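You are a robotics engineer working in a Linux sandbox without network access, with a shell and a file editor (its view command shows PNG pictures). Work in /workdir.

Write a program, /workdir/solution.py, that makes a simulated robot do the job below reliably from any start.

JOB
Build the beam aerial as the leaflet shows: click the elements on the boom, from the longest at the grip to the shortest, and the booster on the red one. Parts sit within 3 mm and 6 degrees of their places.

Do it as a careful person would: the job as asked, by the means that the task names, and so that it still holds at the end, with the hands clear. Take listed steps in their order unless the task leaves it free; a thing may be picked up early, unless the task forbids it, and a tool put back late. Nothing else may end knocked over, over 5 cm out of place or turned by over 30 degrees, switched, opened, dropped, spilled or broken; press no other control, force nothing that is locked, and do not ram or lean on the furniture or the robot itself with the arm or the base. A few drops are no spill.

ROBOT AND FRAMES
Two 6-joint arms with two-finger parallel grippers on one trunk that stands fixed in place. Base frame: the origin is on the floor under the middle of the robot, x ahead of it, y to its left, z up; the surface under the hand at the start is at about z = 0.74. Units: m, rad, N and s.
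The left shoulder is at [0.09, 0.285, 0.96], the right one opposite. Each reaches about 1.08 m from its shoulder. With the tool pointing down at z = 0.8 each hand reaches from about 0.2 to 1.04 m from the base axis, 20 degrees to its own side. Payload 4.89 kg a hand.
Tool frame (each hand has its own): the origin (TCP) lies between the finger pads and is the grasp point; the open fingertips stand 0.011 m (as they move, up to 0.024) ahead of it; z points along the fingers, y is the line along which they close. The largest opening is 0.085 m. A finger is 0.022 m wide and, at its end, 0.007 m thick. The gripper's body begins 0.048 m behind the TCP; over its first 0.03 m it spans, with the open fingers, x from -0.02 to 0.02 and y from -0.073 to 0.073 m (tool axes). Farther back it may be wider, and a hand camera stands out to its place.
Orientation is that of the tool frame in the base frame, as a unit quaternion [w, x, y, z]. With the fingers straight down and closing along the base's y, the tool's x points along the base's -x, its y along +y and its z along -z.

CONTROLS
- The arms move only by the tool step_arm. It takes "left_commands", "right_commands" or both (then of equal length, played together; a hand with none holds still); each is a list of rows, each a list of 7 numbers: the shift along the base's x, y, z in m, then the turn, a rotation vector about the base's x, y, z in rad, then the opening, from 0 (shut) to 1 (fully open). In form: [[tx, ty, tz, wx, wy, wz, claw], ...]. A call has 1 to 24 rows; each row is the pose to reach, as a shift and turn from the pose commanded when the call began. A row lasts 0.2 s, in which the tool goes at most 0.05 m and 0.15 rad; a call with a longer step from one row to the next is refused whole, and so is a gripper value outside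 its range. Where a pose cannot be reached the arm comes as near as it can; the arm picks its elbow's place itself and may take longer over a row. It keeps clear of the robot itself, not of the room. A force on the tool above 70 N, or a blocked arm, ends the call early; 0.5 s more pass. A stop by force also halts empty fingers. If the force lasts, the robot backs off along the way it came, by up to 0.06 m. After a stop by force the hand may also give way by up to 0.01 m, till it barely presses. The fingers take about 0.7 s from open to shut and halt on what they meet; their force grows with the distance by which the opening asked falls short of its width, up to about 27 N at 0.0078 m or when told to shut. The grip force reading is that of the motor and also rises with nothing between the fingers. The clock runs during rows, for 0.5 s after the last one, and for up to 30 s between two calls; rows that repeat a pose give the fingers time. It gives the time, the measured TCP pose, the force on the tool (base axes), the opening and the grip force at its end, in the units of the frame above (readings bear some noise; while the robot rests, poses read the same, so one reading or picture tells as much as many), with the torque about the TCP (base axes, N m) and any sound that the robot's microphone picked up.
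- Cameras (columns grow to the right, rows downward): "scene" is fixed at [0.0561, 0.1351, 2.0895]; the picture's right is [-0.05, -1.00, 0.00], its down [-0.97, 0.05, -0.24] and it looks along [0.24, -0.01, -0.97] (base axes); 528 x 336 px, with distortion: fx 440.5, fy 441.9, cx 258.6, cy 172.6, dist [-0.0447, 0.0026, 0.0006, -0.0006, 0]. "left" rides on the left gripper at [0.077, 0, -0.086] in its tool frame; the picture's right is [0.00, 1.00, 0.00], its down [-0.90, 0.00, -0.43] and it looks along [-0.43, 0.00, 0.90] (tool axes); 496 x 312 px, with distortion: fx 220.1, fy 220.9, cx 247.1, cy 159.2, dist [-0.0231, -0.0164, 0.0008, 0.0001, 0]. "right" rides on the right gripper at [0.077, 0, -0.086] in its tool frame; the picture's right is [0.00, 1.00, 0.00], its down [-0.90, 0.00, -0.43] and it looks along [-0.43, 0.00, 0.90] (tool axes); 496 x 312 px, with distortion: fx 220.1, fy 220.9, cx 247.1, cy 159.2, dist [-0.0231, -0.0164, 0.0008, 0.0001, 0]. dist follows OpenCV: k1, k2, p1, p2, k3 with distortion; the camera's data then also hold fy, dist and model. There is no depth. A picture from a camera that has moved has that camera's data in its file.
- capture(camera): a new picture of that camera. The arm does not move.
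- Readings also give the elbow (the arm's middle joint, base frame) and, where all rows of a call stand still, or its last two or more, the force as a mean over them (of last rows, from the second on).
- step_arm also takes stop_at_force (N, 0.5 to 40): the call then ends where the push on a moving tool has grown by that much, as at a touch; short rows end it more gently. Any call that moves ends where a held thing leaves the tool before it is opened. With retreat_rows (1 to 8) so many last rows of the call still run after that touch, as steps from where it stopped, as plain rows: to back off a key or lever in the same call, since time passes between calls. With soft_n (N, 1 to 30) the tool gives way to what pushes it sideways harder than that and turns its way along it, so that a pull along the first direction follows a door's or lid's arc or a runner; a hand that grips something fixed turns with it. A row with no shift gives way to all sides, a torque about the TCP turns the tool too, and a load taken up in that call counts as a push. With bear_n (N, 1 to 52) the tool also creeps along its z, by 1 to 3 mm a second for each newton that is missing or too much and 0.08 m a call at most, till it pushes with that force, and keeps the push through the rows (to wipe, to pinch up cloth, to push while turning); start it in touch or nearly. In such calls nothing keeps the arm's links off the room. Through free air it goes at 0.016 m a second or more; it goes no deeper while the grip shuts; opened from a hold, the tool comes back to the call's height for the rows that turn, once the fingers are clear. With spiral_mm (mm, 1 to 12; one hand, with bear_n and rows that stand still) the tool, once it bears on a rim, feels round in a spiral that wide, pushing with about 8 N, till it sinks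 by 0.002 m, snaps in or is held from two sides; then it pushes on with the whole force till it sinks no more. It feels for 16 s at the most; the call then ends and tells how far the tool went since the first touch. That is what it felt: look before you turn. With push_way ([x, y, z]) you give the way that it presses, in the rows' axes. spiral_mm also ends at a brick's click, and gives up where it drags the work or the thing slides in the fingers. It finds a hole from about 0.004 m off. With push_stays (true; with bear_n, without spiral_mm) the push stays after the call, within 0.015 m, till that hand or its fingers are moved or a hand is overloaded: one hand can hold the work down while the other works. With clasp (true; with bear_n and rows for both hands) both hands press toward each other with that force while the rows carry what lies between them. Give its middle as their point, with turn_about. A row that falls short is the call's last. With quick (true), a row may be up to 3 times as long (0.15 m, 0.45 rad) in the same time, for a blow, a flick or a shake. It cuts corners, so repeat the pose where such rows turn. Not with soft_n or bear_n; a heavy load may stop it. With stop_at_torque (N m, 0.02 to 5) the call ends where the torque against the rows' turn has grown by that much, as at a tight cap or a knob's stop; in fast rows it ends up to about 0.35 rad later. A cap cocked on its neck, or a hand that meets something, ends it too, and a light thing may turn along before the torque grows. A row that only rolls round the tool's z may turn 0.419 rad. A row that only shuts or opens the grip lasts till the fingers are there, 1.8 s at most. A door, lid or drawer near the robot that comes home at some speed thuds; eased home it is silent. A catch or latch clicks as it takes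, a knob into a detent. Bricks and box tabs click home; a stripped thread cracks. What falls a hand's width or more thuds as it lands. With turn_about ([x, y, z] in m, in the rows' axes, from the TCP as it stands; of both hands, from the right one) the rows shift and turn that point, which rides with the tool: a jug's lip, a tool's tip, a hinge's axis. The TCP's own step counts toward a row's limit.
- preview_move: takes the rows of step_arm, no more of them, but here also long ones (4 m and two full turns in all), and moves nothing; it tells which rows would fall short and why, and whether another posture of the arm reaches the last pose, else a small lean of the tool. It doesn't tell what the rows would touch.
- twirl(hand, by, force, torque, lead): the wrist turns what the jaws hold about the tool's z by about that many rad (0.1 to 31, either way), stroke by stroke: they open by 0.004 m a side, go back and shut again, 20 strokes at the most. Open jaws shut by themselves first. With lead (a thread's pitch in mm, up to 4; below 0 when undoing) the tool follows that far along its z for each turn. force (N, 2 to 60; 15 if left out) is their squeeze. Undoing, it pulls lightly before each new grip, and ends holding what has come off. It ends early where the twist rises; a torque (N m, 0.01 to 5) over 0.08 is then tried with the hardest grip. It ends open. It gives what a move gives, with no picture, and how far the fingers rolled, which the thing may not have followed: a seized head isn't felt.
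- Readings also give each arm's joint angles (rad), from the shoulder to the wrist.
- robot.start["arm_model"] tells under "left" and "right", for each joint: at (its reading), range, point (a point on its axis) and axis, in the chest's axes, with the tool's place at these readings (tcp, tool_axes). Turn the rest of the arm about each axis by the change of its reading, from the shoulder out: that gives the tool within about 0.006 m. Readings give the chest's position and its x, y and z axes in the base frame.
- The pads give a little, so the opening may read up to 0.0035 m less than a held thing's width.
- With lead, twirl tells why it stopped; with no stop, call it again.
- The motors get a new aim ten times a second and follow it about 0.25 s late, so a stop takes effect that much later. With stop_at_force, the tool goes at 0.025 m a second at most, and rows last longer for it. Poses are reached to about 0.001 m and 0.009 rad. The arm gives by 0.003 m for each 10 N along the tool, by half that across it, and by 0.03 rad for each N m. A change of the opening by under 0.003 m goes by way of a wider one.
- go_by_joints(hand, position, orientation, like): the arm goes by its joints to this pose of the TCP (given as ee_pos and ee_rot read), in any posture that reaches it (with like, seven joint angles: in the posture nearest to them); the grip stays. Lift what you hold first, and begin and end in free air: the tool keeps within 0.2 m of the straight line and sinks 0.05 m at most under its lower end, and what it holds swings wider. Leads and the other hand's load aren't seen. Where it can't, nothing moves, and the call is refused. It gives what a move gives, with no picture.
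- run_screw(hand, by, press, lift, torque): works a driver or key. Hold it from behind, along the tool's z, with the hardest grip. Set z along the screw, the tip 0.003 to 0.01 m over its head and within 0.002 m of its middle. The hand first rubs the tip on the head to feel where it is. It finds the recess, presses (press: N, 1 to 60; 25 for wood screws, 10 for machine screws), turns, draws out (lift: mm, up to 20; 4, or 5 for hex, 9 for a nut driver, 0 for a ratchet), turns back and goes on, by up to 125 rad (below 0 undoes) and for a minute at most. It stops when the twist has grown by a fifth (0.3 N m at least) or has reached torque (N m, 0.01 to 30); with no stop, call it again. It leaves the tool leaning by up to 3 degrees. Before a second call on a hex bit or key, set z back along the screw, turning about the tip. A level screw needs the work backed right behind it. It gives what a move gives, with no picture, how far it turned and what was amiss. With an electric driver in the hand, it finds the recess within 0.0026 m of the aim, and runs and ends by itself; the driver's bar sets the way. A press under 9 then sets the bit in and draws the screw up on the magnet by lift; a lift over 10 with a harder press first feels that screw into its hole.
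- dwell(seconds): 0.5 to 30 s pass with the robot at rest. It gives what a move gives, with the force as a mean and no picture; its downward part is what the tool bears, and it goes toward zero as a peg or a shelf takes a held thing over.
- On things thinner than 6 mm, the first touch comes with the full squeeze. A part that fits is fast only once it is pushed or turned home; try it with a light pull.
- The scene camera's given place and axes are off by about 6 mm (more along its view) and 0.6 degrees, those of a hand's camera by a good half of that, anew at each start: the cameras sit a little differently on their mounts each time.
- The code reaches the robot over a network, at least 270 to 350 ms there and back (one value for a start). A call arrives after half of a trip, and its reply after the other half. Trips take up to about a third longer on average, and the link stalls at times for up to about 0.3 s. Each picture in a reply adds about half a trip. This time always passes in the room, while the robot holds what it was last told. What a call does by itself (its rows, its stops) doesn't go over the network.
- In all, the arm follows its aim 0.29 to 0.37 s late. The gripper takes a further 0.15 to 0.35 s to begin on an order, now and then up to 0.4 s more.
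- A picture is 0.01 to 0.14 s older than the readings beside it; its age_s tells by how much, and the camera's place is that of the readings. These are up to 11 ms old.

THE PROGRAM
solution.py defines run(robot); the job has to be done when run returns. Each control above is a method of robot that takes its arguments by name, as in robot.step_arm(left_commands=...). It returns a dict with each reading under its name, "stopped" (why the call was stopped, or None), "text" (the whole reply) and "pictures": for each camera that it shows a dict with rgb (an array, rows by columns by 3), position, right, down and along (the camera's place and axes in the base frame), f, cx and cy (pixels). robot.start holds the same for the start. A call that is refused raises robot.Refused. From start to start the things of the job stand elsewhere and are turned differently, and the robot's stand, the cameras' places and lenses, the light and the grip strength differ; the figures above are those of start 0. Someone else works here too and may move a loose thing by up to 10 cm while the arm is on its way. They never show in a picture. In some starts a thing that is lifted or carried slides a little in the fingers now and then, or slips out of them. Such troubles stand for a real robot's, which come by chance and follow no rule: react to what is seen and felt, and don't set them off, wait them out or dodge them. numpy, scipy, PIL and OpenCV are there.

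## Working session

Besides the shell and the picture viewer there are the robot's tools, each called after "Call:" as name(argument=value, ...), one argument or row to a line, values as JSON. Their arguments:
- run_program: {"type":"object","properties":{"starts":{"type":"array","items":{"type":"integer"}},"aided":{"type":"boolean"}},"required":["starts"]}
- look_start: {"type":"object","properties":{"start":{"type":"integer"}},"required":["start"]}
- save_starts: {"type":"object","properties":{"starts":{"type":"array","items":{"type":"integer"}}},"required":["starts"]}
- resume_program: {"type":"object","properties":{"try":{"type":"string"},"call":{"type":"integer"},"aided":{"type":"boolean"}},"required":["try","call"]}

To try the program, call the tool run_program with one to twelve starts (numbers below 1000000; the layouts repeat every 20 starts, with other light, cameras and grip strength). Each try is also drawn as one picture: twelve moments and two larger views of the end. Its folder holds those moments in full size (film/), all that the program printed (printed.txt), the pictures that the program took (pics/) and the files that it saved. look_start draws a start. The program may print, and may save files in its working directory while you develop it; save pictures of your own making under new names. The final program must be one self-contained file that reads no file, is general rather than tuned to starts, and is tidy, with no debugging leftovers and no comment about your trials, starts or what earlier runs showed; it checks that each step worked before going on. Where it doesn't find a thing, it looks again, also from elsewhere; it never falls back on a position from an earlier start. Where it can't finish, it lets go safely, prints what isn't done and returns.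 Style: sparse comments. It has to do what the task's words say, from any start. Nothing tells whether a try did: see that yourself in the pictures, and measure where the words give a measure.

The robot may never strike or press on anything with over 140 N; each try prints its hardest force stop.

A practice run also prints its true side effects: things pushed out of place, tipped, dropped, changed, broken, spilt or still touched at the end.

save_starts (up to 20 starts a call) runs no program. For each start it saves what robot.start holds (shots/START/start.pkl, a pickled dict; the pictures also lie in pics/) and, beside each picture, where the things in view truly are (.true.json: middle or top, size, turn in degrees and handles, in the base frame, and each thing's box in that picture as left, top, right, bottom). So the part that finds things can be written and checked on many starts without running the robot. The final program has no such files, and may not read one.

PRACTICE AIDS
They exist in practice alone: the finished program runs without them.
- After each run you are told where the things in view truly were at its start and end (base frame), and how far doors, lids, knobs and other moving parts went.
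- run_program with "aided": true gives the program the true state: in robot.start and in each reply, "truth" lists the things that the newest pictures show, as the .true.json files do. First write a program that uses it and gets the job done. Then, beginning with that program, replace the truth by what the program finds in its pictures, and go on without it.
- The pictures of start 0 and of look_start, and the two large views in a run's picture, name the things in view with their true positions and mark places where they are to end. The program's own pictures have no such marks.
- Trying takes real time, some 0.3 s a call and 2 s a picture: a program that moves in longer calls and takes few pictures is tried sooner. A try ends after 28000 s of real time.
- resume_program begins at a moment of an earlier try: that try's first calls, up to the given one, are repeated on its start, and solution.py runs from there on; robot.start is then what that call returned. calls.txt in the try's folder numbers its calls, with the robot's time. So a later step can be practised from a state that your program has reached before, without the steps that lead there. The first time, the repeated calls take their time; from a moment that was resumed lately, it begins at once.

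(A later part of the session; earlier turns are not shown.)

Call:
resume_program(
  try="010_start14",
  call=535,
  aided=true,
)

```text
start 14: the program crashed; ended at 918 s after 101 calls; force stops 0; side effects: none; picture: runs/012_start14/film.png
truly, at the start (base frame, m): black element middle [0.461, 0.025, 0.753], turned -178.0 degrees; red element middle [0.38, 0.214, 0.766], turned -90.0 degrees; orange element middle [0.38, -0.046, 0.764], turned -90.0 degrees; yellow element middle [0.303, 0.257, 0.753], turned -80.0 degrees; green element middle [0.38, 0.11, 0.764], turned -90.0 degrees; blue element middle [0.38, 0.006, 0.764], turned -90.0 degrees; white element middle [0.38, 0.162, 0.764], turned -90.0 degrees; signal booster middle [0.394, -0.159, 0.754], turned 96.0 degrees; leaflet middle [0.736, 0.11, 0.873], turned -110.0 degrees; aerial boom middle [0.54, 0.113, 0.771], turned -90.0 degrees; green plug middle [0.504, -0.3, 0.746], turned -90.0 degrees; green plug middle [0.504, -0.352, 0.746], turned -90.0 degrees; green lead middle [0.38, -0.326, 0.743]; black plug middle [0.502, -0.412, 0.746], turned -90.0 degrees
truly, at the end (base frame, m): black element middle [0.54, 0.235, 0.782], turned -90.0 degrees; red element middle [0.54, 0.185, 0.784], turned -90.0 degrees; orange element middle [0.54, 0.133, 0.782], turned -90.0 degrees; yellow element middle [0.54, 0.081, 0.783], turned -92.0 degrees; green element middle [0.54, 0.029, 0.782], turned -90.0 degrees; blue element middle [0.54, -0.023, 0.782], turned -90.0 degrees; white element middle [0.54, -0.075, 0.783], turned -90.0 degrees; signal booster middle [0.496, 0.207, 0.759], turned 0.0 degrees; aerial boom middle [0.54, 0.113, 0.771], turned -90.0 degrees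; leaflet middle [0.736, 0.11, 0.873], turned -110.0 degrees; green plug middle [0.504, -0.3, 0.746], turned -90.0 degrees; black plug middle [0.502, -0.464, 0.746], turned -90.0 degrees; black plug middle [0.502, -0.412, 0.746], turned -90.0 degrees; green plug middle [0.504, -0.352, 0.746], turned -90.0 degrees; black lead middle [0.38, -0.438, 0.743]; green lead middle [0.38, -0.326, 0.743]
0.771], 0)]
orange [ 0.8 20.4 65.8] [-0.  -0.4  0. ] [ 0.01 -0.01 -0.08] []
0 [ 0.7 20.4 65.8] [-0.2 -0.4  0.1] [ 0.    0.   -0.02] []
1 [ 1.  20.6 65.8] [-2.1 -2.   0.3] [-0.02  0.08 -0.05] []
2 [ 1.  20.5 65.8] [-3.2  1.8  0.2] [-0.02  0.09 -0.11] []
3 [ 1.  20.5 65.8] [-2.7  1.5  0.4] [-0.02  0.06 -0.06] []
4 [ 1.1 20.5 65.8] [-4.5 -0.2  0.6] [ 0.    0.14 -0.07] []
5 [ 1.1 20.5 65.8] [-4.9 -0.   1. ] [-0.04  0.14 -0.08] []
6 [ 1.3 20.5 65.8] [-8.5 -0.2  1.7] [-0.04  0.26 -0.08] []
open [ 1.2 20.5 65.9] [ 0.1 -0.  -0.1] [ 0.01 -0.01  0.  ] []
[('orang', [0.54, 0.133, 0.782], 0), ('aeria', [0.54, 0.113, 0.771], 0)]
yellow [  1.  -31.7  65.3] [ 0.2 -0.   0.1] [0.03 0.   0.  ] []
0 [  0.4 -31.1  65.4] [ 0.5 -0.9 -0.2] [-0.03 -0.03 -0.02] []
1 [  0.3 -31.1  65.4] [ 0.5 -0.9 -0.1] [-0.03  0.01  0.02] []
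2 [  0.3 -30.9  65.5] [ 0.4 -3.8 -0. ] [-0.12  0.   -0.02] []
3 [  0.3 -30.9  65.5] [ 0.1 -3.7 -0.2] [-0.1  -0.01 -0.01] []
4 [  0.7 -30.8  65.7] [ 0.2 -4.7  0.1] [-0.11  0.   -0.04] []
5 [  0.7 -30.8  65.8] [-0. -5. -0.] [-0.16  0.04 -0.01] []
6 [  0.6 -30.5  66.1] [ 0.2 -8.4 -0.1] [-0.23  0.01  0.  ] []
open [  0.6 -30.7  65.9] [ 0.1  0.1 -0.1] [0.02 0.01 0.  ] []
[('yello', [0.54, 0.082, 0.783], 0), ('aeria', [0.54, 0.114, 0.771], 0)]
green [ -0.6 -83.3  65.2] [-0.4 -1.  -0. ] [-0.03  0.04  0.  ] []
0 [ -0.1 -83.9  65.8] [2.1 1.  0.2] [-0.1  -0.12  0.04] []
1 [  0.5 -83.8  65.9] [ 5.   0.1 -0.1] [ 0.03 -0.2  -0.04] []
2 [  1.4 -83.7  65.8] [ 8.4 -1.3 -0. ] [-0.01 -0.36  0.01] []
3 [  2.2 -83.9  65.8] [10.4  0.4 -0.1] [ 0.07 -0.47  0.  ] []
4 [  2.5 -84.   65.8] [10.5 -1.6  0.2] [-0.02 -0.61  0.01] []
5 [  3.1 -83.7  65.7] [14.2 -1.9 -0.1] [ 0.   -0.66 -0.01] []
6 [  3.5 -83.6  65.7] [13.9 -1.9 -0.1] [-0.04 -0.67 -0.01] []
open [  3.4 -83.6  65.7] [0.  0.2 0.1] [ 0.   -0.02  0.01] []
Traceback (most recent call last):
  File "solution.py", line 1127, in run
    arm.grip(30);st('open');arm.shift(60*Z);tr([name,'boom'])
                                            ~~^^^^^^^^^^^^^^^
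  File "solution.py", line 1100, in tr
    r=robot.capture(camera='left');print([(t['name'][:5],t['centre'],t['tilt']) for t in r['truth'] if any(k in t['name'] for k in n)])
                                                                     ~^^^^^^^^
KeyError: 'tilt'
```

```bash
cd /workdir && ls && cat mk.sh lg.sh && wc -l p1.py p2.py p3.py dev.py x1.py && cat p1.py
```

```text
a.txt
ba0.py
cal.pkl
cal2.pkl
col.pkl
colfit.py
collect.py
colp.py
colst.py
d0.npy
d20.npy
d25.npy
d26.npy
d31.npy
dev.py
dimfit.py
dims.py
dims2.py
ds.py
dv.py
e.txt
fit0.py
geo.py
gv.py
lab.pkl
lab.py
labv.py
lg.sh
lib0.py
mk.sh
mkcal.py
mont.py
ortho.py
ov.py
p1.py
p2.py
p3.py
pics
runs
shots
solution.py
start0
t.py
t_cal.py
t_plan.py
t_search.py
up.py
v
x1.py
cat p1.py p2.py p3.py dev.py $1 > solution.py
grep -v '^left\|^right\|^chest\|^ *File\|^Traceback' $1/printed.txt | sed 's/stopped in row [0-9]* (left hand): //; s/; the commanded pose.*//; s/the force on the tool changed by as much as was asked/FORCE/; s/  */ /g; s/array//g' | grep -v '^ . step_arm \[\] FORCE' | cut -c1-170
  477 p1.py
  208 p2.py
  406 p3.py
   42 dev.py
   36 x1.py
 1169 total
"""Builds the beam aerial with the left arm and its hand camera.

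Lengths are in mm. Poses are (rotation, position) pairs in the bench frame: its origin is on the table under
the middle of the boom, y points to the grip and the rack lies on the -x side. A part's own frame has its origin
in the middle of the face that it sits on, z up and y along its rod.
"""
import itertools
from collections import namedtuple

import cv2
import numpy as np
from scipy.optimize import least_squares
from scipy.spatial.transform import Rotation

X, Y, Z = AXES = np.eye(3)
ORIGIN = AXES, np.zeros(3)
DOWN = np.diag([-1., 1, -1])
ORDER = ['black', 'red', 'orange', 'yellow', 'green', 'blue', 'white', 'booster']
LENGTH = dict(zip(ORDER, (126, 114, 106, 100, 94, 88, 82)))
BOOM_HOLES = np.array([(0, y, 38.4) for y in (122.4, 72.4, 20.4, -31.6, -83.6, -135.6, -187.6)])
RACK_HOLES = np.array([(-160, y, 21.4) for y in [153.4 - 52 * k for k in range(7)] + [-201.6, -215.6]])
BOOM = ((-8, -203, 23), (8, 203, 38.4))
RAIL = ((-167.5, -222, 0), (-152.5, 178, 21.4))
BOARDS = [((-28, -219, 0), (28, 224, 8)), ((-195, -241, 0), (-125, 197, 6))]

# Redness, greenness, log brightness; their spreads; slopes of red on bright, green on red, green on bright.
PAINTS = {
    'black': (-.02, -.012, 3.5, .06, .012, .45, 0, 0, 0),
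    'red': (.52, -.26, 3.9, .12, .025, .5, .12, -.45, 0),
    'orange': (.41, -.047, 4.55, .08, .03, .45, -.21, -.07, .15),
    'yellow': (.39, .103, 4.33, .07, .022, .5, .03, .24, .09),
    'green': (-.03, .34, 4.05, .06, .11, .6, 0, 0, 0),
    'blue': (-.44, -.092, 4.34, .11, .025, .55, .07, .22, .07),
    'white': (0, 0, 4.95, .045, .012, .45, -.05, 0, 0),
    'booster': (-.03, 0, 4.35, .045, .012, .55, .03, 0, 0),
    'mat': (-.2, .009, 4.3, .035, .012, .6, .026, .04, .01),
    'wood': (.24, -.003, 4.1, .05, .014, .6, -.02, -.07, .034),
}
SURE_SCORE = 55
FINGER_OUTLINE = np.array([(250, 290), (217, 255), (157, 250), (97, 183), (77, 183), (68, 215), (87, 285),
                           (87, 298), (0, 298), (0, 312), (250, 312)])


# ---------------------------------------------------------------- geometry

def norm(v):
    return np.linalg.norm(v, axis=-1)


def unit(v):
    return v / np.maximum(norm(v), 1e-9)[..., None]


def dot(a, b):
    return np.einsum('...i,...i', a, b)


def cross(a, b):
    return a[..., [1, 2, 0]] * b[..., [2, 0, 1]] - a[..., [2, 0, 1]] * b[..., [1, 2, 0]]


def grid(*ranges):
    return np.stack(np.meshgrid(*ranges, indexing='ij'), -1).reshape(-1, len(ranges)).astype(float)


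def turn(vector):
    return cv2.Rodrigues(np.asarray(vector, float))[0]


def spin(yaw, pitch=0, roll=0):
    return turn(Z * np.radians(yaw)) @ turn(X * np.radians(pitch)) @ turn(Y * np.radians(roll))


def chain(a, b):
    return a[0] @ b[0], a[0] @ b[1] + a[1]


def inverse(a):
    return a[0].T, -a[0].T @ a[1]


def shifted(pose, by):
    return pose[0], pose[1] + by


def angle(a, b):
    return np.degrees(Rotation.from_matrix(a @ b.T).magnitude())


def ray_spans(start, way, lo, hi):
    inv = (1 / np.where(abs(way) < 1e-9, 1e-9, way))[:, None]
    a, b = (lo - start[:, None]) * inv, (hi - start[:, None]) * inv
    return np.minimum(a, b).max(2), np.maximum(a, b).min(2)


class Shape:
    """Boxes (low corner, high corner) and pins (foot, end, radius, painted), with sample points on their edges."""
    CORNER, SIDE, END = range(3)

    def __init__(self, boxes, pins):
        solids = list(boxes)
        for a, b, radius, _ in pins:
            pad = .75 * radius * np.equal(a, b)
            solids.append((np.minimum(a, b) - pad, np.maximum(a, b) + pad))
        self.lo, self.hi = np.array(solids, float).transpose(1, 0, 2)
        self.middle = (self.lo[0] + self.hi[0]) / 2
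        rows = []
        for lo, hi in boxes:
            mid, half = np.add(hi, lo) / 2, np.subtract(hi, lo) / 2 - .8
            for i, s, t in itertools.product(range(3), (-1, 1), (-1, 1)):
                a, b, n = s * AXES[i - 1], t * AXES[i - 2], int(half[i] / 2 + .8)
                for u in (np.arange(n) + .5) / n * 2 - 1:
                    core = mid + (a + b + u * AXES[i]) * half
                    if not (self.holds(core + 1.5 * a) or self.holds(core + 1.5 * b)):
                        rows.append((core, AXES[i], a, b, .8, self.CORNER, True, 2 * half[i] / n))
        for a, b, radius, painted in pins:
            way = np.subtract(b, a)
            n = int(norm(way) / 6 + 1.4)
            for u, side in grid((np.arange(n) + .5) / n, (-1, 1)):
                rows.append((a + u * way, side * unit(way), 0 * X, 0 * X, radius, self.SIDE, painted, norm(way) / n))
            if not self.holds(b + unit(way)):
                rows.append((b, unit(way), 0 * X, 0 * X, radius, self.END, painted, 2 * radius))
        (self.core, self.along, self.face_a, self.face_b,
         self.radius, self.kind, self.painted, self.length) = map(np.array, zip(*rows))

    def holds(self, point):
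        return ((point > self.lo) & (point < self.hi)).all(1).any()

    def edges(self, eye):
        """The edge points seen from eye: place, outward way, whether inside the outline, painted, length."""
        view = unit(eye - self.core)
        a, b, slant = dot(self.face_a, view), dot(self.face_b, view), dot(self.along, view)
        corner = self.face_a + self.face_b
        out = unit(cross(self.along, view))
        out[dot(out, corner) < 0] *= -1
        end = self.kind == self.END
        out[end] = unit(self.along - slant[:, None] * view)[end]
        crease = np.minimum(a, b) > .15
        rim = out * np.where(end, abs(slant), 1)[:, None]
        at = self.core + self.radius[:, None] * np.where(crease[:, None], corner * .707, rim)
        near, far = ray_spans(at + np.where(crease[:, None], corner * .6, out), view, self.lo, self.hi)
        hit = near < far
        shown = ~(hit & (far > 0)).any(1) & ((self.kind != self.CORNER) | crease | ((a > 0) != (b > 0)))
        size = self.length * np.where(end, 1, np.sqrt(1 - np.minimum(slant ** 2, 1)))
        return [column[shown] for column in (at, out, crease | hit.any(1), self.painted, size)]


def make_shape(name):
    if name == 'booster':
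        return Shape([((-13.8, -18.8, 0), (13.8, 18.8, 22.4)), ((-12.6, -17.4, 20), (12.6, 17.4, 24.2))],
                     [((x, 0, 0), (x, 0, -8.7), 1.8, False) for x in (-7, 7)])
    x, y, z = (12, 14, 20.1) if name == 'red' else (8.9, 12.9, 15.7)
    end = LENGTH[name] / 2 - .4
    boxes = [((-x, -y, 0), (x, y, z)), ((-8.2, 8.2, -7.1), (8.2, 12.7, 1)), ((-8.2, -12.7, -7.1), (8.2, -8.2, 1))]
    pins = [((0, 0, 0), (0, 0, -10.3), 2.4, False)]
    for s in (-1, 1):
        pins += [((0, s * y, 6), (0, s * (end - 10), 6), 2.85, True),
                 ((0, s * (end - 10), 6), (0, s * end, 6), 2.35, False)]
    return Shape(boxes, pins)


SHAPES = {name: make_shape(name) for name in ORDER}


# ---------------------------------------------------------------- pictures

def sample(image, uv):
    flat = np.clip(uv, -9, 9999).astype(np.float32).reshape(-1, uv.shape[-2], 2)
    return cv2.remap(image, flat, None, cv2.INTER_LINEAR).reshape(uv.shape[:-1] + image.shape[2:])


class View:
    """A picture with its camera's pose. mount corrects the camera's seat, bench is the frame to work in."""

    def __init__(self, picture, mount=np.zeros(6), bench=ORIGIN, white=1, fingers_open=True):
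        self.picture = picture
        self.rgb = cv2.GaussianBlur(picture['rgb'].astype(np.float32), (0, 0), .6) / np.float32(white)
        u, _, vt = np.linalg.svd(np.array([picture['right'], picture['down'], picture['along']]).T)
        self.nominal = u @ vt, np.array(picture['position']) * 1000
        self.place(mount, bench)
        self.free = np.pad(np.ones(np.subtract(self.rgb.shape[:2], 6), np.uint8), 3)
        if fingers_open:
            for side in (-1, 1):
                cv2.fillPoly(self.free, [(FINGER_OUTLINE * (side, 1) + (picture['cx'], 0)).astype(np.int32)], 0)
        self.paint_cache = None, None

    def place(self, mount, bench):
        self.R, self.eye = chain(inverse(bench), chain(self.nominal, (turn(mount[3:]), mount[:3])))

    def project(self, points):
        q = (points - self.eye) @ self.R
        depth = np.maximum(q[..., 2], 1e-3)
        x, y = np.clip(q[..., 0] / depth, -1.5, 1.5), np.clip(q[..., 1] / depth, -1.1, 1.1)
        r = x * x + y * y
        k1, k2, p1, p2, k3 = self.picture['dist']
        g = 1 + r * (k1 + r * (k2 + r * k3))
        u, v = x * g + 2 * p1 * x * y + p2 * (r + 2 * x * x), y * g + p1 * (r + 2 * y * y) + 2 * p2 * x * y
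        return np.stack([u * self.picture['f'] + self.picture['cx'], v * self.picture['fy'] + self.picture['cy']], -1)

    def sees(self, points):
        return sample(self.free, self.project(points)) > 0

    def cover(self, lo, hi):
        """The pixels that show a box."""
        mask = np.zeros_like(self.free)
        steps = np.linspace(lo[1], hi[1], 9)
        for ends in zip(steps, steps[1:]):
            corners = self.project(grid((lo[0], hi[0]), ends, (lo[2], hi[2])))
            cv2.fillConvexPoly(mask, cv2.convexHull(corners.round().astype(np.int32)), 1)
        return mask

    def tones(self):
        r, g, b = cv2.split(np.maximum(self.rgb - .7 * np.percentile(self.rgb[::2, ::2].mean(2), .5), 1))
        total = r + g + b
        return (r - b) / total, (g - (r + b) / 2) / total, np.log(total / 3)

    def paint(self, name):
        """The picture with a fourth channel: how likely each pixel has the named part's paint."""
        if self.paint_cache[0] != name:
            red, green, bright = self.tones()
            odds = []
            for r, g, b, sr, sg, sb, rb, gr, gb in (PAINTS[name], PAINTS['mat'], PAINTS['wood']):
                r, g, b = red - r, green - g, bright - b
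                miss = ((r - rb * b) / sr) ** 2 + ((g - gr * r - gb * b) / sg) ** 2 + (b / sb) ** 2
                odds.append((1 + miss / 12) ** -6)
            fits = np.exp(-np.maximum(abs(bright - PAINTS[name][2]) / PAINTS[name][5] - 1.3, 0) ** 2 / 2)
            self.paint_cache = name, np.dstack([self.rgb, fits * odds[0] / (sum(odds) + .02)]).astype(np.float32)
        return self.paint_cache[1]

    def holes(self):
        """Centres of small dark round spots."""
        grey = self.rgb.mean(2)
        around = cv2.morphologyEx(grey, cv2.MORPH_CLOSE, cv2.getStructuringElement(cv2.MORPH_ELLIPSE, (19, 19)))
        _, _, stats, centres = cv2.connectedComponentsWithStats((grey < around * .7).astype(np.uint8))
        w, h, area = stats[:, 2:].T
        ok = (area > 8) & (area < 220) & (area > .6 * w * h) & (np.maximum(w, h) <= 2 * np.minimum(w, h))
        return centres[ok & (sample(self.free, centres) > 0)]


# ---------------------------------------------------------------- the bench

def find_bench(view, table_z):
    """Matches the pattern of the two wooden boards. Returns the match's quality and the bench frame."""
    cell, reach = 5, 55
    xs, ys = np.arange(0, 1100, cell), np.arange(-700, 900, cell)
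    uv = view.project(grid(xs, ys, [table_z + 8]).reshape(len(xs), len(ys), 3))
    seen = sample(view.free, uv) > 0
    red = sample(view.tones()[0], uv)
    red = np.where(seen, red - np.median(red[seen]), 0).astype(np.float32)
    cells = grid(*[np.arange(-reach, reach + 1) * cell] * 2, [1])
    best = []
    for yaw in range(0, 360, 3):
        local = cells @ spin(yaw) - 90 * X
        wood = sum(((local > lo) & (local < hi)).all(1) for lo, hi in BOARDS) * (abs(local[:, 0] - 5) > 12)
        area = (abs(local + 90 * X) < (135, 250, 2)).all(1)
        pattern = (area * (wood - wood[area].mean())).astype(np.float32).reshape(2 * reach + 1, -1)
        match = cv2.filter2D(red, -1, pattern / abs(pattern).sum() * 2)
        i, j = np.unravel_index(match.argmax(), match.shape)
        best.append((match[i, j], yaw, i, j))
    quality, yaw, i, j = max(best)
    return quality, (spin(yaw), np.array([xs[i], ys[j], table_z]) + spin(yaw) @ X * 90)


def calibrate(views, bench):
    """Fits the camera's seat and the bench frame to the holes of boom and rack. None if they don't match."""
    holes = np.vstack([BOOM_HOLES, RACK_HOLES])
    spots = [view.holes() for view in views]

    def unpack(x):
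        return x[:6], (turn(Z * x[9]) @ bench[0], bench[1] + x[6:9])

    def misses(x, pairs):
        errors = [x[:6] / (40, 40, 40, .08, .08, .08)]
        for view, (which, uv) in zip(views, pairs):
            view.place(*unpack(x))
            errors.append((view.project(holes[which]) - uv).ravel())
        return np.concatenate(errors)

    def matches(x, tolerance):
        pairs = []
        for view, uv in zip(views, spots):
            view.place(*unpack(x))
            gap = norm(view.project(holes)[:, None] - np.vstack([uv, [9999, 0]]))
            which = gap.min(1) < tolerance * np.minimum(1, view.picture['f'] / norm(holes - view.eye))
            pairs.append((which, uv[gap.argmin(1)[which]]))
        return pairs

    guesses = np.pad(grid(range(-16, 17, 4), range(-32, 33, 4)) @ bench[0][:2, :2].T, ((0, 0), (6, 2)))
    x = max(guesses, key=lambda x: sum(len(uv) for _, uv in matches(x, 7)))
    for tolerance in (12, 6, 3, 1.5):
        pairs = matches(x, tolerance)
        x = least_squares(misses, x, args=(pairs,), loss='cauchy', f_scale=tolerance / 6,
                          x_scale=[1, 1, 1, .005, .005, .005, 1, 1, 1, .005]).x
    found = np.array([which for which, _ in pairs])
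    if found[:, :7].sum() < 14 or (found.sum(1) > 2).sum() < 5:
        return None
    return unpack(x)


def white_balance(views):
    strip = grid((-4, 4), range(-190, 140, 3), [39])
    greys = np.vstack([sample(view.rgb, view.project(strip))[view.sees(strip)] for view in views])
    greys = greys[greys.sum(1) > np.median(greys.sum(1))]
    return np.median(greys / greys.mean(1)[:, None], 0)


# ---------------------------------------------------------------- finding parts

def visible_edges(view, name, pose, screens):
    R, p = pose
    at, out, *rest = SHAPES[name].edges((view.eye - p) @ R)
    at, out = at @ R.T + p, out @ R.T
    ok = view.sees(at)
    if screens:
        near, far = ray_spans(at, unit(view.eye - at), *np.array(screens).transpose(1, 0, 2))
        ok &= ~((near < far) & (near > .5) & (near < norm(view.eye - p))).any(1)
    return [column[ok] for column in (at, out, *rest)]


def paint_match(inside, outside, inner, painted):
    body = (.25 + .75 * inside) * np.where(inner, .6 + .4 * outside, 1 - .5 * outside)
    return np.where(painted, body, .8 - .4 * inside)


def measure(view, name, pose, reach, screens):
    """Looks across each model edge for the picture's edge, up to reach pixels away."""
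    at, out, inner, painted, size = visible_edges(view, name, pose, screens)
    if not len(at):
        return None
    uv = view.project(at)
    step = view.project(at + out) - uv
    offsets = np.arange(-reach - 1.5, reach + 1.6, .5)
    line = sample(view.paint(name), uv[:, None] + unit(step)[:, None] * offsets[:, None])
    slope = norm(line[:, 3:-1, :3] - line[:, 1:-3, :3])
    left, mid, right = slope[:, :-2], slope[:, 1:-1], slope[:, 2:]
    peak = (mid >= left) & (mid > right)
    shift = peak * (offsets[3:-3] + .25 * (left - right) / np.minimum(left - 2 * mid + right, -1e-3))
    worth = peak * mid / (mid + 6) * paint_match(line[:, :-6, 3], line[:, 6:, 3], inner[:, None], painted[:, None])
    best = np.arange(len(at)), (worth * np.exp(-(shift / reach) ** 2)).argmax(1)
    return np.c_[out, cross(at - pose[1], out)] * norm(step)[:, None], shift[best], worth[best], size, inner


def fit(views, name, pose, reaches=(4, 3, 2, 1.5), screens=(BOOM, RAIL), freedom=np.eye(6)):
    """Moves pose, within the given ways of motion, onto the pictures' edges. Returns a score and the pose."""
    stiffness = np.diag([.2] * 3 + [40] * 3)
    for reach in reaches:
        found = [m for m in (measure(view, name, pose, reach, screens) for view in views) if m]
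        if not found:
            return 0, pose
        jacobian, shift, worth, size, inner = map(np.concatenate, zip(*found))
        miss = shift
        for _ in range(4):
            weighted = jacobian.T * (worth * size / 4 / (1 + (4 * miss / reach) ** 2))
            move = freedom.T @ np.linalg.solve(freedom @ (weighted @ jacobian + stiffness) @ freedom.T,
                                               freedom @ weighted @ shift)
            miss = shift - jacobian @ move
        pose = turn(move[3:]) @ pose[0], pose[1] + move[:3]
    support = size @ (worth * np.exp(-(miss / .9) ** 2) - np.where(inner, .08, .16))
    return support / len(found), pose


def support(view, name, pose):
    """The share of the outline that one picture confirms, or None if too little of it is in view."""
    found = measure(view, name, pose, 2, (BOOM, RAIL))
    if found is None or found[3].sum() < 90:
        return None
    _, shift, worth, size, inner = found
    return np.average(worth * np.exp(-(shift / 1.3) ** 2), weights=size * np.where(inner, .3, 1))


def best_views(views, point, count):
    """The nearest views that show point from different sides."""
    around = point + grid((-25, 25), (-25, 25), [0])
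    views = [view for view in views if view.sees(point[None])[0]]
    chosen = []

    def merit(view):
        alike = max([unit(view.eye - point) @ unit(other.eye - point) for other in chosen], default=0)
        return (.3 + view.sees(around).mean()) * (1.4 - alike ** 4) / norm(view.eye - point)

    while views and len(chosen) < count:
        chosen.append(max(views, key=merit))
        views.remove(chosen[-1])
    return chosen


def likely_spots(views, name, count):
    """Places where the views agree on a patch of the part's paint with edges on four sides of it."""
    xs, ys = np.arange(-320, 200, 2.5), np.arange(-450, 460, 2.5)
    near, far = (4.5, 9) if name == 'booster' else (3, 6.5)
    ways = np.array([spin(yaw)[:2, 0] for yaw in range(0, 180, 15)], np.float32)
    cells = grid(range(-10, 11), range(-10, 11)).reshape(21, 21, 2)
    spots = []
    for z, xs in ((17, xs), (28, xs), (39, xs), (56, xs[abs(xs) < 80])):
        points = grid(xs, ys, [z]).reshape(len(xs), len(ys), 3)
        edges, paint, weight = 0, 0, 1e-5
        for view in views:
            uv = view.project(points)
            flat = sample(view.paint(name), uv)
            slope = np.stack([cv2.Sobel(flat[..., :3], -1, *order) / 8 for order in ((0, 1), (1, 0))], -1)
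            slope = np.take_along_axis(slope, dot(slope, slope).argmax(2)[..., None, None], 2)[:, :, 0]
            strength = norm(slope)[..., None]
            w = np.float32(cv2.erode(sample(view.free, uv), np.ones((3, 3))) / norm(points - view.eye) ** 2)
            edges = edges + w[..., None] * (unit(slope) @ ways.T) ** 8 * strength / (strength + 6)
            paint = paint + w * flat[..., 3] * (sample(view.cover(*BOOM), uv) == 0)
            weight = weight + w
        sides = []
        for way, edge in zip(ways, np.moveaxis(edges, 2, 0) / weight):
            bar = (cells @ way > near) & (cells @ way < far) & (abs(cells @ (way[1], -way[0])) < near)
            sides.append(np.prod([cv2.filter2D(edge, -1, k / bar.sum()).clip(0) for k in (bar, bar[::-1, ::-1])], 0))
        framed = np.max(np.multiply(sides[:6], sides[6:]), 0) ** .25
        merit = framed * cv2.blur(paint / weight, (int(2 * near),) * 2) ** 2
        peaks = merit == cv2.dilate(merit, np.ones((7, 7)))
        spots += zip(merit[peaks], points[peaks] - 9 * Z)
    chosen = []
    for _, point in sorted(spots, key=lambda spot: -spot[0])[:200]:
        if len(chosen) < count and all(norm((point - other)[:2]) > 16 for other in chosen):
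            chosen.append(point)
    return chosen


def rough_poses(views, name, spot):
    """Tries resting attitudes and small shifts about spot. Returns the most promising poses with a merit."""
    if name == 'booster':
        rests = [(180, 0, 0), (360, 26, 0), (360, 0, 90), (360, 90, 0), (180, 0, 180)]
        attitudes = [spin(yaw, pitch, roll) for span, pitch, roll in rests for yaw in range(0, span, 15)]
    else:
        attitudes = [spin(yaw, pitch) for yaw in range(0, 180, 6) for pitch in (-16, 0, 16)]
    shifts = grid((-4, 0, 4), (-4, 0, 4), range(-12, 11, 4))
    tried = []
    for R in attitudes:
        pose, merit = (R, spot - R @ SHAPES[name].middle), np.zeros(len(shifts))
        for view in views:
            at, out, inner, painted, size = visible_edges(view, name, pose, ())
            if inner.all():
                continue
            at, out, painted, size = (column[~inner] for column in (at, out, painted, size))
            uv = view.project(at)
            across = view.project(at + 2 * out) - uv
            uv = uv + np.tensordot(shifts, view.project(at + AXES[:, None]) - uv, 1)
            inside, outside = sample(view.paint(name), uv - across), sample(view.paint(name), uv + across)
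            contrast = norm(inside[..., :3] - outside[..., :3])
            merit += (contrast / (contrast + 20) * paint_match(inside[..., 3], outside[..., 3], False, painted) - .15) @ size
        tried.append((merit.max() / len(views), (R, pose[1] + shifts[merit.argmax()])))
    return sorted(tried, key=lambda item: -item[0])[:4 if name == 'booster' else 2]


def alternatives(name, pose):
    """The pose, and the other ways up that look much like it."""
    R, p = pose
    pivot = SHAPES[name].middle if name == 'booster' else 6 * Z
    rolls = (0, 90, 180, 270) if name == 'booster' else range(0, 360, 45)
    turns = [spin(0, 0, roll) for roll in rolls] + ([spin(0, 180, 0)] if name == 'booster' else [])
    return [(R @ T, p + R @ (pivot - T @ pivot)) for T in turns]


def best_fit(views, name, poses):
    rough = sorted((fit(views, name, pose, (5, 3, 2)) for pose in poses), key=lambda item: -item[0])
    return max((fit(views, name, pose, (3, 2, 1.5)) for _, pose in rough[:4]), key=lambda item: item[0])


def centre(name, pose):
    return pose[1] + pose[0] @ SHAPES[name].middle


def search(views, name, taken):
    """Looks for a part anywhere on the bench but at the taken places. Returns (score, pose) pairs, best first."""
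    found = []
    for spot in likely_spots(views, name, 9):
        chosen = best_views(views, spot, 4)
        if len(chosen) < 2 or any(norm((spot - other)[:2]) < 12 for other in taken):
            continue
        _, pose = best_fit(chosen, name, [pose for _, pose in rough_poses(chosen[:3], name, spot)])
        found.append(best_fit(chosen, name, alternatives(name, pose)))
        if found[-1][0] > SURE_SCORE:
            break
    return sorted(found, key=lambda item: -item[0])
```

```bash
cd /workdir && cat p2.py
```

```text
# ---------------------------------------------------------------- planning

Grasp = namedtuple('Grasp', 'cost width wide grip')
Plan = namedtuple('Plan', 'cost grasp way_out target')
World = namedtuple('World', 'fixed loose')


def solids(boxes, pose=ORIGIN):
    """Boxes as rows of centre, half sizes and axes."""
    lo, hi = np.array(boxes, float).transpose(1, 0, 2)
    return np.c_[(lo + hi) / 2 @ pose[0].T + pose[1], (hi - lo) / 2, np.tile(pose[0].T.ravel(), (len(lo), 1))]


def part_solids(name, pose):
    return solids(list(zip(SHAPES[name].lo, SHAPES[name].hi)), pose)


def gaps(a, b):
    """How far each solid of b is at least from all of a; below zero they overlap. 20 at most."""
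    result = np.full(len(b), 20.)
    axes_a, axes_b = a[:, 6:].reshape(-1, 3, 3), b[:, 6:].reshape(-1, 3, 3)
    offset = a[:, None, :3] - b[:, :3]
    rough = norm(np.maximum(abs(np.einsum('jkl,ijl->ijk', axes_b, offset)) - b[:, 3:6], 0))
    i, j = np.nonzero(rough < norm(a[:, None, 3:6]) + 20)
    skew = cross(axes_a[i, :, None], axes_b[j, None]).reshape(-1, 9, 3)
    ways = np.concatenate([axes_a[i], axes_b[j], np.where(norm(skew)[..., None] > .01, unit(skew), Z)], 1)
    extent = sum(dot(abs(ways @ axes.transpose(0, 2, 1)), half[:, None])
                 for axes, half in ((axes_a[i], a[i, 3:6]), (axes_b[j], b[j, 3:6])))
    np.minimum.at(result, j, (abs(dot(ways, offset[i, j, None])) - extent).max(1))
    return result


LEAFLET = spin(0, 0, 36), 35 * X
FIXTURES = np.vstack([
    solids([((-900, -1500, -100), (900, 1500, 0)), BOOM, RAIL, *BOARDS, ((-11, 148, 0), (11, 212, 42)),
            ((-12, -210, 0), (12, -203, 35)), *[((-16, y - 7, 0), (16, y + 7, 33)) for y in (97, -5, -158)],
            ((-5, -900, 0), (300, -360, 110)), ((130, -900, 0), (400, -380, 330)), ((-260, -900, 0), (0, -400, 13))]),
    solids([((0, -260, 60), (200, 380, 335))], LEAFLET)])
LEAFLET_FOOT = solids([((5, -260, 0), (60, 380, 60))], LEAFLET)
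LOW_AIR = solids([((-900, -1500, -100), (900, 1500, 42))])


def tip_reach(gap):
    return np.interp(gap, (0, 18, 26, 38, 51, 85), (24, 24.2, 23.6, 22.5, 20.8, 11))


def finger_boxes(shut, wide):
    """The room that the fingers take while they move between two openings, in the tool frame."""
    tip, back = tip_reach(shut), tip_reach(wide)
    layers = ((11, 7, back - 12, tip), (11, 12, back - 38, tip - 12), (14, 28, -48, tip - 38))
    return [((-x, min(ys), z0), (x, max(ys), z1)) for x, thick, z0, z1 in layers
            for ys in (np.array([shut / 2, wide / 2 + thick]) * side for side in (-1, 1))]


def wrist(tool, shoulder):
    """The wrist's place, its axes (link, sideways, third), its distance out from the shoulder and the tool's twist."""
    R, p = tool
    knuckle = p - 242 * R[:, 2]
    out = (knuckle - shoulder)[:2]
    heading = turn(Z * (np.arctan2(out[1], out[0]) + np.arcsin(134 / max(norm(out), 134))))
    link = unit(cross(R[:, 2], heading[:, 1]))
    joint = knuckle - 100 * link
    twist = np.degrees(np.arctan2(cross(R[:, 0], link) @ -R[:, 2], -link @ R[:, 0]))
    frame = np.c_[link, heading[:, 1], cross(link, heading[:, 1])], joint
    return frame, (joint - shoulder) @ heading[:, 0], twist


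def hand_solids(tool, shoulder, shut, wide, sweep=0):
    boxes = finger_boxes(shut, wide) + [((-20, -73, -78), (20, 73, -48)), ((-40, -40, -300), (40, 40, -78)),
                                        ((-50, -15, -118), (98, 15, -82))]
    return np.vstack([solids([(lo - sweep * Z, hi) for lo, hi in boxes], tool),
                      solids([((-50, -50, -50), (60, 180, 50))], wrist(tool, shoulder)[0])])


def lean(tool):
    return np.degrees(np.arccos(np.clip(-tool[0][2, 2], -1, 1)))


def in_reach(tool, shoulder):
    _, out, twist = wrist(tool, shoulder)
    return 155 < out < 790 and abs(twist) < 165 and lean(tool) < 62


def hand_cost(tool, shoulder, width, wide, world):
    """What speaks against having the hand here, coming and going along its axis."""
    if not (in_reach(tool, shoulder) and in_reach(shifted(tool, -40 * tool[0][:, 2]), shoulder)):
        return np.inf
    hand = hand_solids(tool, shoulder, width, wide, 40)
    fixed, loose = gaps(hand, world.fixed).min(), gaps(hand, world.loose).min()
    if fixed < 1:
        return np.inf
    return (max(3 - fixed, 0) + .6 * max(4 - loose, 0) + 8 * (loose < .5)
            + (lean(tool) / 40) ** 2 + (wrist(tool, shoulder)[2] / 180) ** 2)


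def all_grasps(name):
    """Grips on either pair of a hub's upright faces, from all sides. Where a rod comes out, the tips stop short of it."""
    shape = SHAPES[name]
    for axis, slant, side in itertools.product((0, 1), np.arange(-180, 180, 7.5), (-1, 1)):
        way, across = turn(AXES[axis] * np.radians(slant)) @ -Z, side * AXES[axis]
        width = 2 * shape.hi[0, axis]
        if axis == 1 and name != 'booster':
            tips = [(4 - 2 * abs(np.sin(np.radians(2 * slant))), 6 * Z - 4.8 * way)]
        else:
            tips = [(.3 * axis + short / 4, shape.middle + (shape.middle[2] - 3 - short) * way) for short in (0, 3, 6, 9)]
        for (cost, tip), spare in itertools.product(tips, (12, 6)):
            grip = inverse((np.c_[cross(across, way), across, way], tip - way * tip_reach(width)))
            yield Grasp(cost + 1.2 * (spare < 10), width, width + spare, grip)


GRASPS = {name: list(all_grasps(name)) for name in ORDER}


def tool_for(pose, grip):
    return chain(pose, inverse(grip))


def way_out(name, pose, grasp, shoulder, world):
    """The cost and the first leg of the freest way to lift a part out."""
    tool = tool_for(pose, grasp.grip)
    load = np.vstack([part_solids(name, pose), hand_solids(tool, shoulder, grasp.width, grasp.width)])
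    things = np.vstack(world)
    weights = np.r_[np.full(len(world.fixed), 4), np.ones(len(world.loose))]
    touching = gaps(load, things)
    legs = [Z, -tool[0][:, 2]] + [unit(spin(yaw) @ X + rise * Z) for rise in (1, .2) for yaw in range(0, 360, 45)]
    best = np.inf, None
    for leg in legs[:1] if touching.min() < -5 else legs:
        stops = [leg * s for s in range(4, 41, 6)] + [leg * 40 + Z * s for s in range(8, 50, 8)]
        least = np.min([gaps(load + np.pad(stop, (0, 12)), things) for stop in stops], 0)
        cost = (np.maximum(np.minimum(touching, 1) - least - .5, 0) * weights).max() + (leg[2] < 1)
        best = min(best, (cost, leg * 40), key=lambda item: item[0])
        if best[0] <= 1:
            break
    return best


def pick_options(name, pose, shoulder, world):
    options = []
    for grasp in GRASPS[name]:
        if -pose[0][2] @ grasp.grip[0][2] > .45:
            cost = grasp.cost + hand_cost(tool_for(pose, grasp.grip), shoulder, grasp.width, grasp.wide, world)
            if cost < np.inf:
                options.append(grasp._replace(cost=cost))
    return sorted(options, key=lambda grasp: grasp.cost)


def make_plans(name, pose, options, targets, shoulder, world, count=6):
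    """The best ways to bring a part from pose to one of the targets without changing grip."""
    plans = []
    for grasp, target in itertools.product(options, targets):
        if len(plans) >= count and grasp.cost > sorted(plan.cost for plan in plans)[count - 1]:
            break
        if -target[0][2] @ grasp.grip[0][2] > .45:
            cost = hand_cost(tool_for(target, grasp.grip), shoulder, grasp.width, grasp.wide, world)
            if cost < np.inf:
                plans.append(Plan(grasp.cost + cost, grasp, None, target))
    plans = sorted(plans, key=lambda plan: plan.cost)[:count]
    for k, plan in enumerate(plans):
        cost, leg = way_out(name, pose, plan.grasp, shoulder, world)
        plans[k] = plan._replace(cost=plan.cost + cost, way_out=leg)
    return sorted(plans, key=lambda plan: plan.cost)


def seats(name):
    """A part's place on the aerial, either way round."""
    place = BOOM_HOLES[1] + 20.1 * Z if name == 'booster' else BOOM_HOLES[ORDER.index(name)]
    return [(spin(yaw), place) for yaw in (-90, 90)]


def resting_poses(name, spot):
    """Ways to lay a part on the table: upright first, then on a side."""
    x, y, _ = SHAPES[name].hi[0]
    rests = [(0, 0, 9 if name == 'booster' else 11), (0, 90, x), (0, -90, x)]
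    if name == 'booster':
        rests += [(90, 0, y), (-90, 0, y)]
    for pitch, roll, height in rests:
        yield [(spin(yaw, pitch, roll), spot + height * Z) for yaw in range(0, 360, 30)]


def route(a, b, shoulder, step):
    """Poses from a to b, each within a row's limits, turning the way round that the wrist allows."""
    quat = Rotation.from_matrix(b[0] @ a[0].T).as_quat(canonical=True)
    yaw = 2 * np.arctan2(quat[2], quat[3])
    options = []
    for yaw in (yaw, yaw - np.sign(yaw) * 2 * np.pi)[:1 + (abs(yaw) > .1)]:
        tilt = Rotation.from_matrix(turn(-Z * yaw) @ b[0] @ a[0].T).as_rotvec()
        n = int(max(norm(b[1] - a[1]) / step, np.hypot(yaw, norm(tilt)) / .14)) + 1
        poses = [(turn(Z * yaw * s) @ turn(tilt * s) @ a[0], a[1] + (b[1] - a[1]) * s) for s in np.arange(1, n + 1) / n]
        twists = np.unwrap([wrist(pose, shoulder)[2] for pose in [a] + poses], period=360)
        options.append((abs(twists[1:]).max() > 174, n, poses))
    return min(options, key=lambda option: option[:2])[2]


def viewpoints(point, shoulder, world):
    """Tool poses that give close views of point, each with its cost and the direction that it looks from."""
    options = []
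    for heading, (pitch, roll) in itertools.product(range(0, 360, 30), ((-15, 0), (0, 0), (22, 0), (0, 22), (0, -22))):
        R = spin(heading, roll, pitch) @ DOWN
        for distance in (62, 82, 105):
            tool = R, point - R @ (20, 0, distance)
            hand = hand_solids(tool, shoulder, 85, 85)
            if in_reach(tool, shoulder) and gaps(hand, np.vstack([*world, LOW_AIR])).min() > 10:
                cost = distance / 100 + (wrist(tool, shoulder)[2] / 250) ** 2 + abs(roll) / 200
                options.append((cost, unit(tool[1] + R @ (77, 0, -86) - point), tool))
                break
    return options
```

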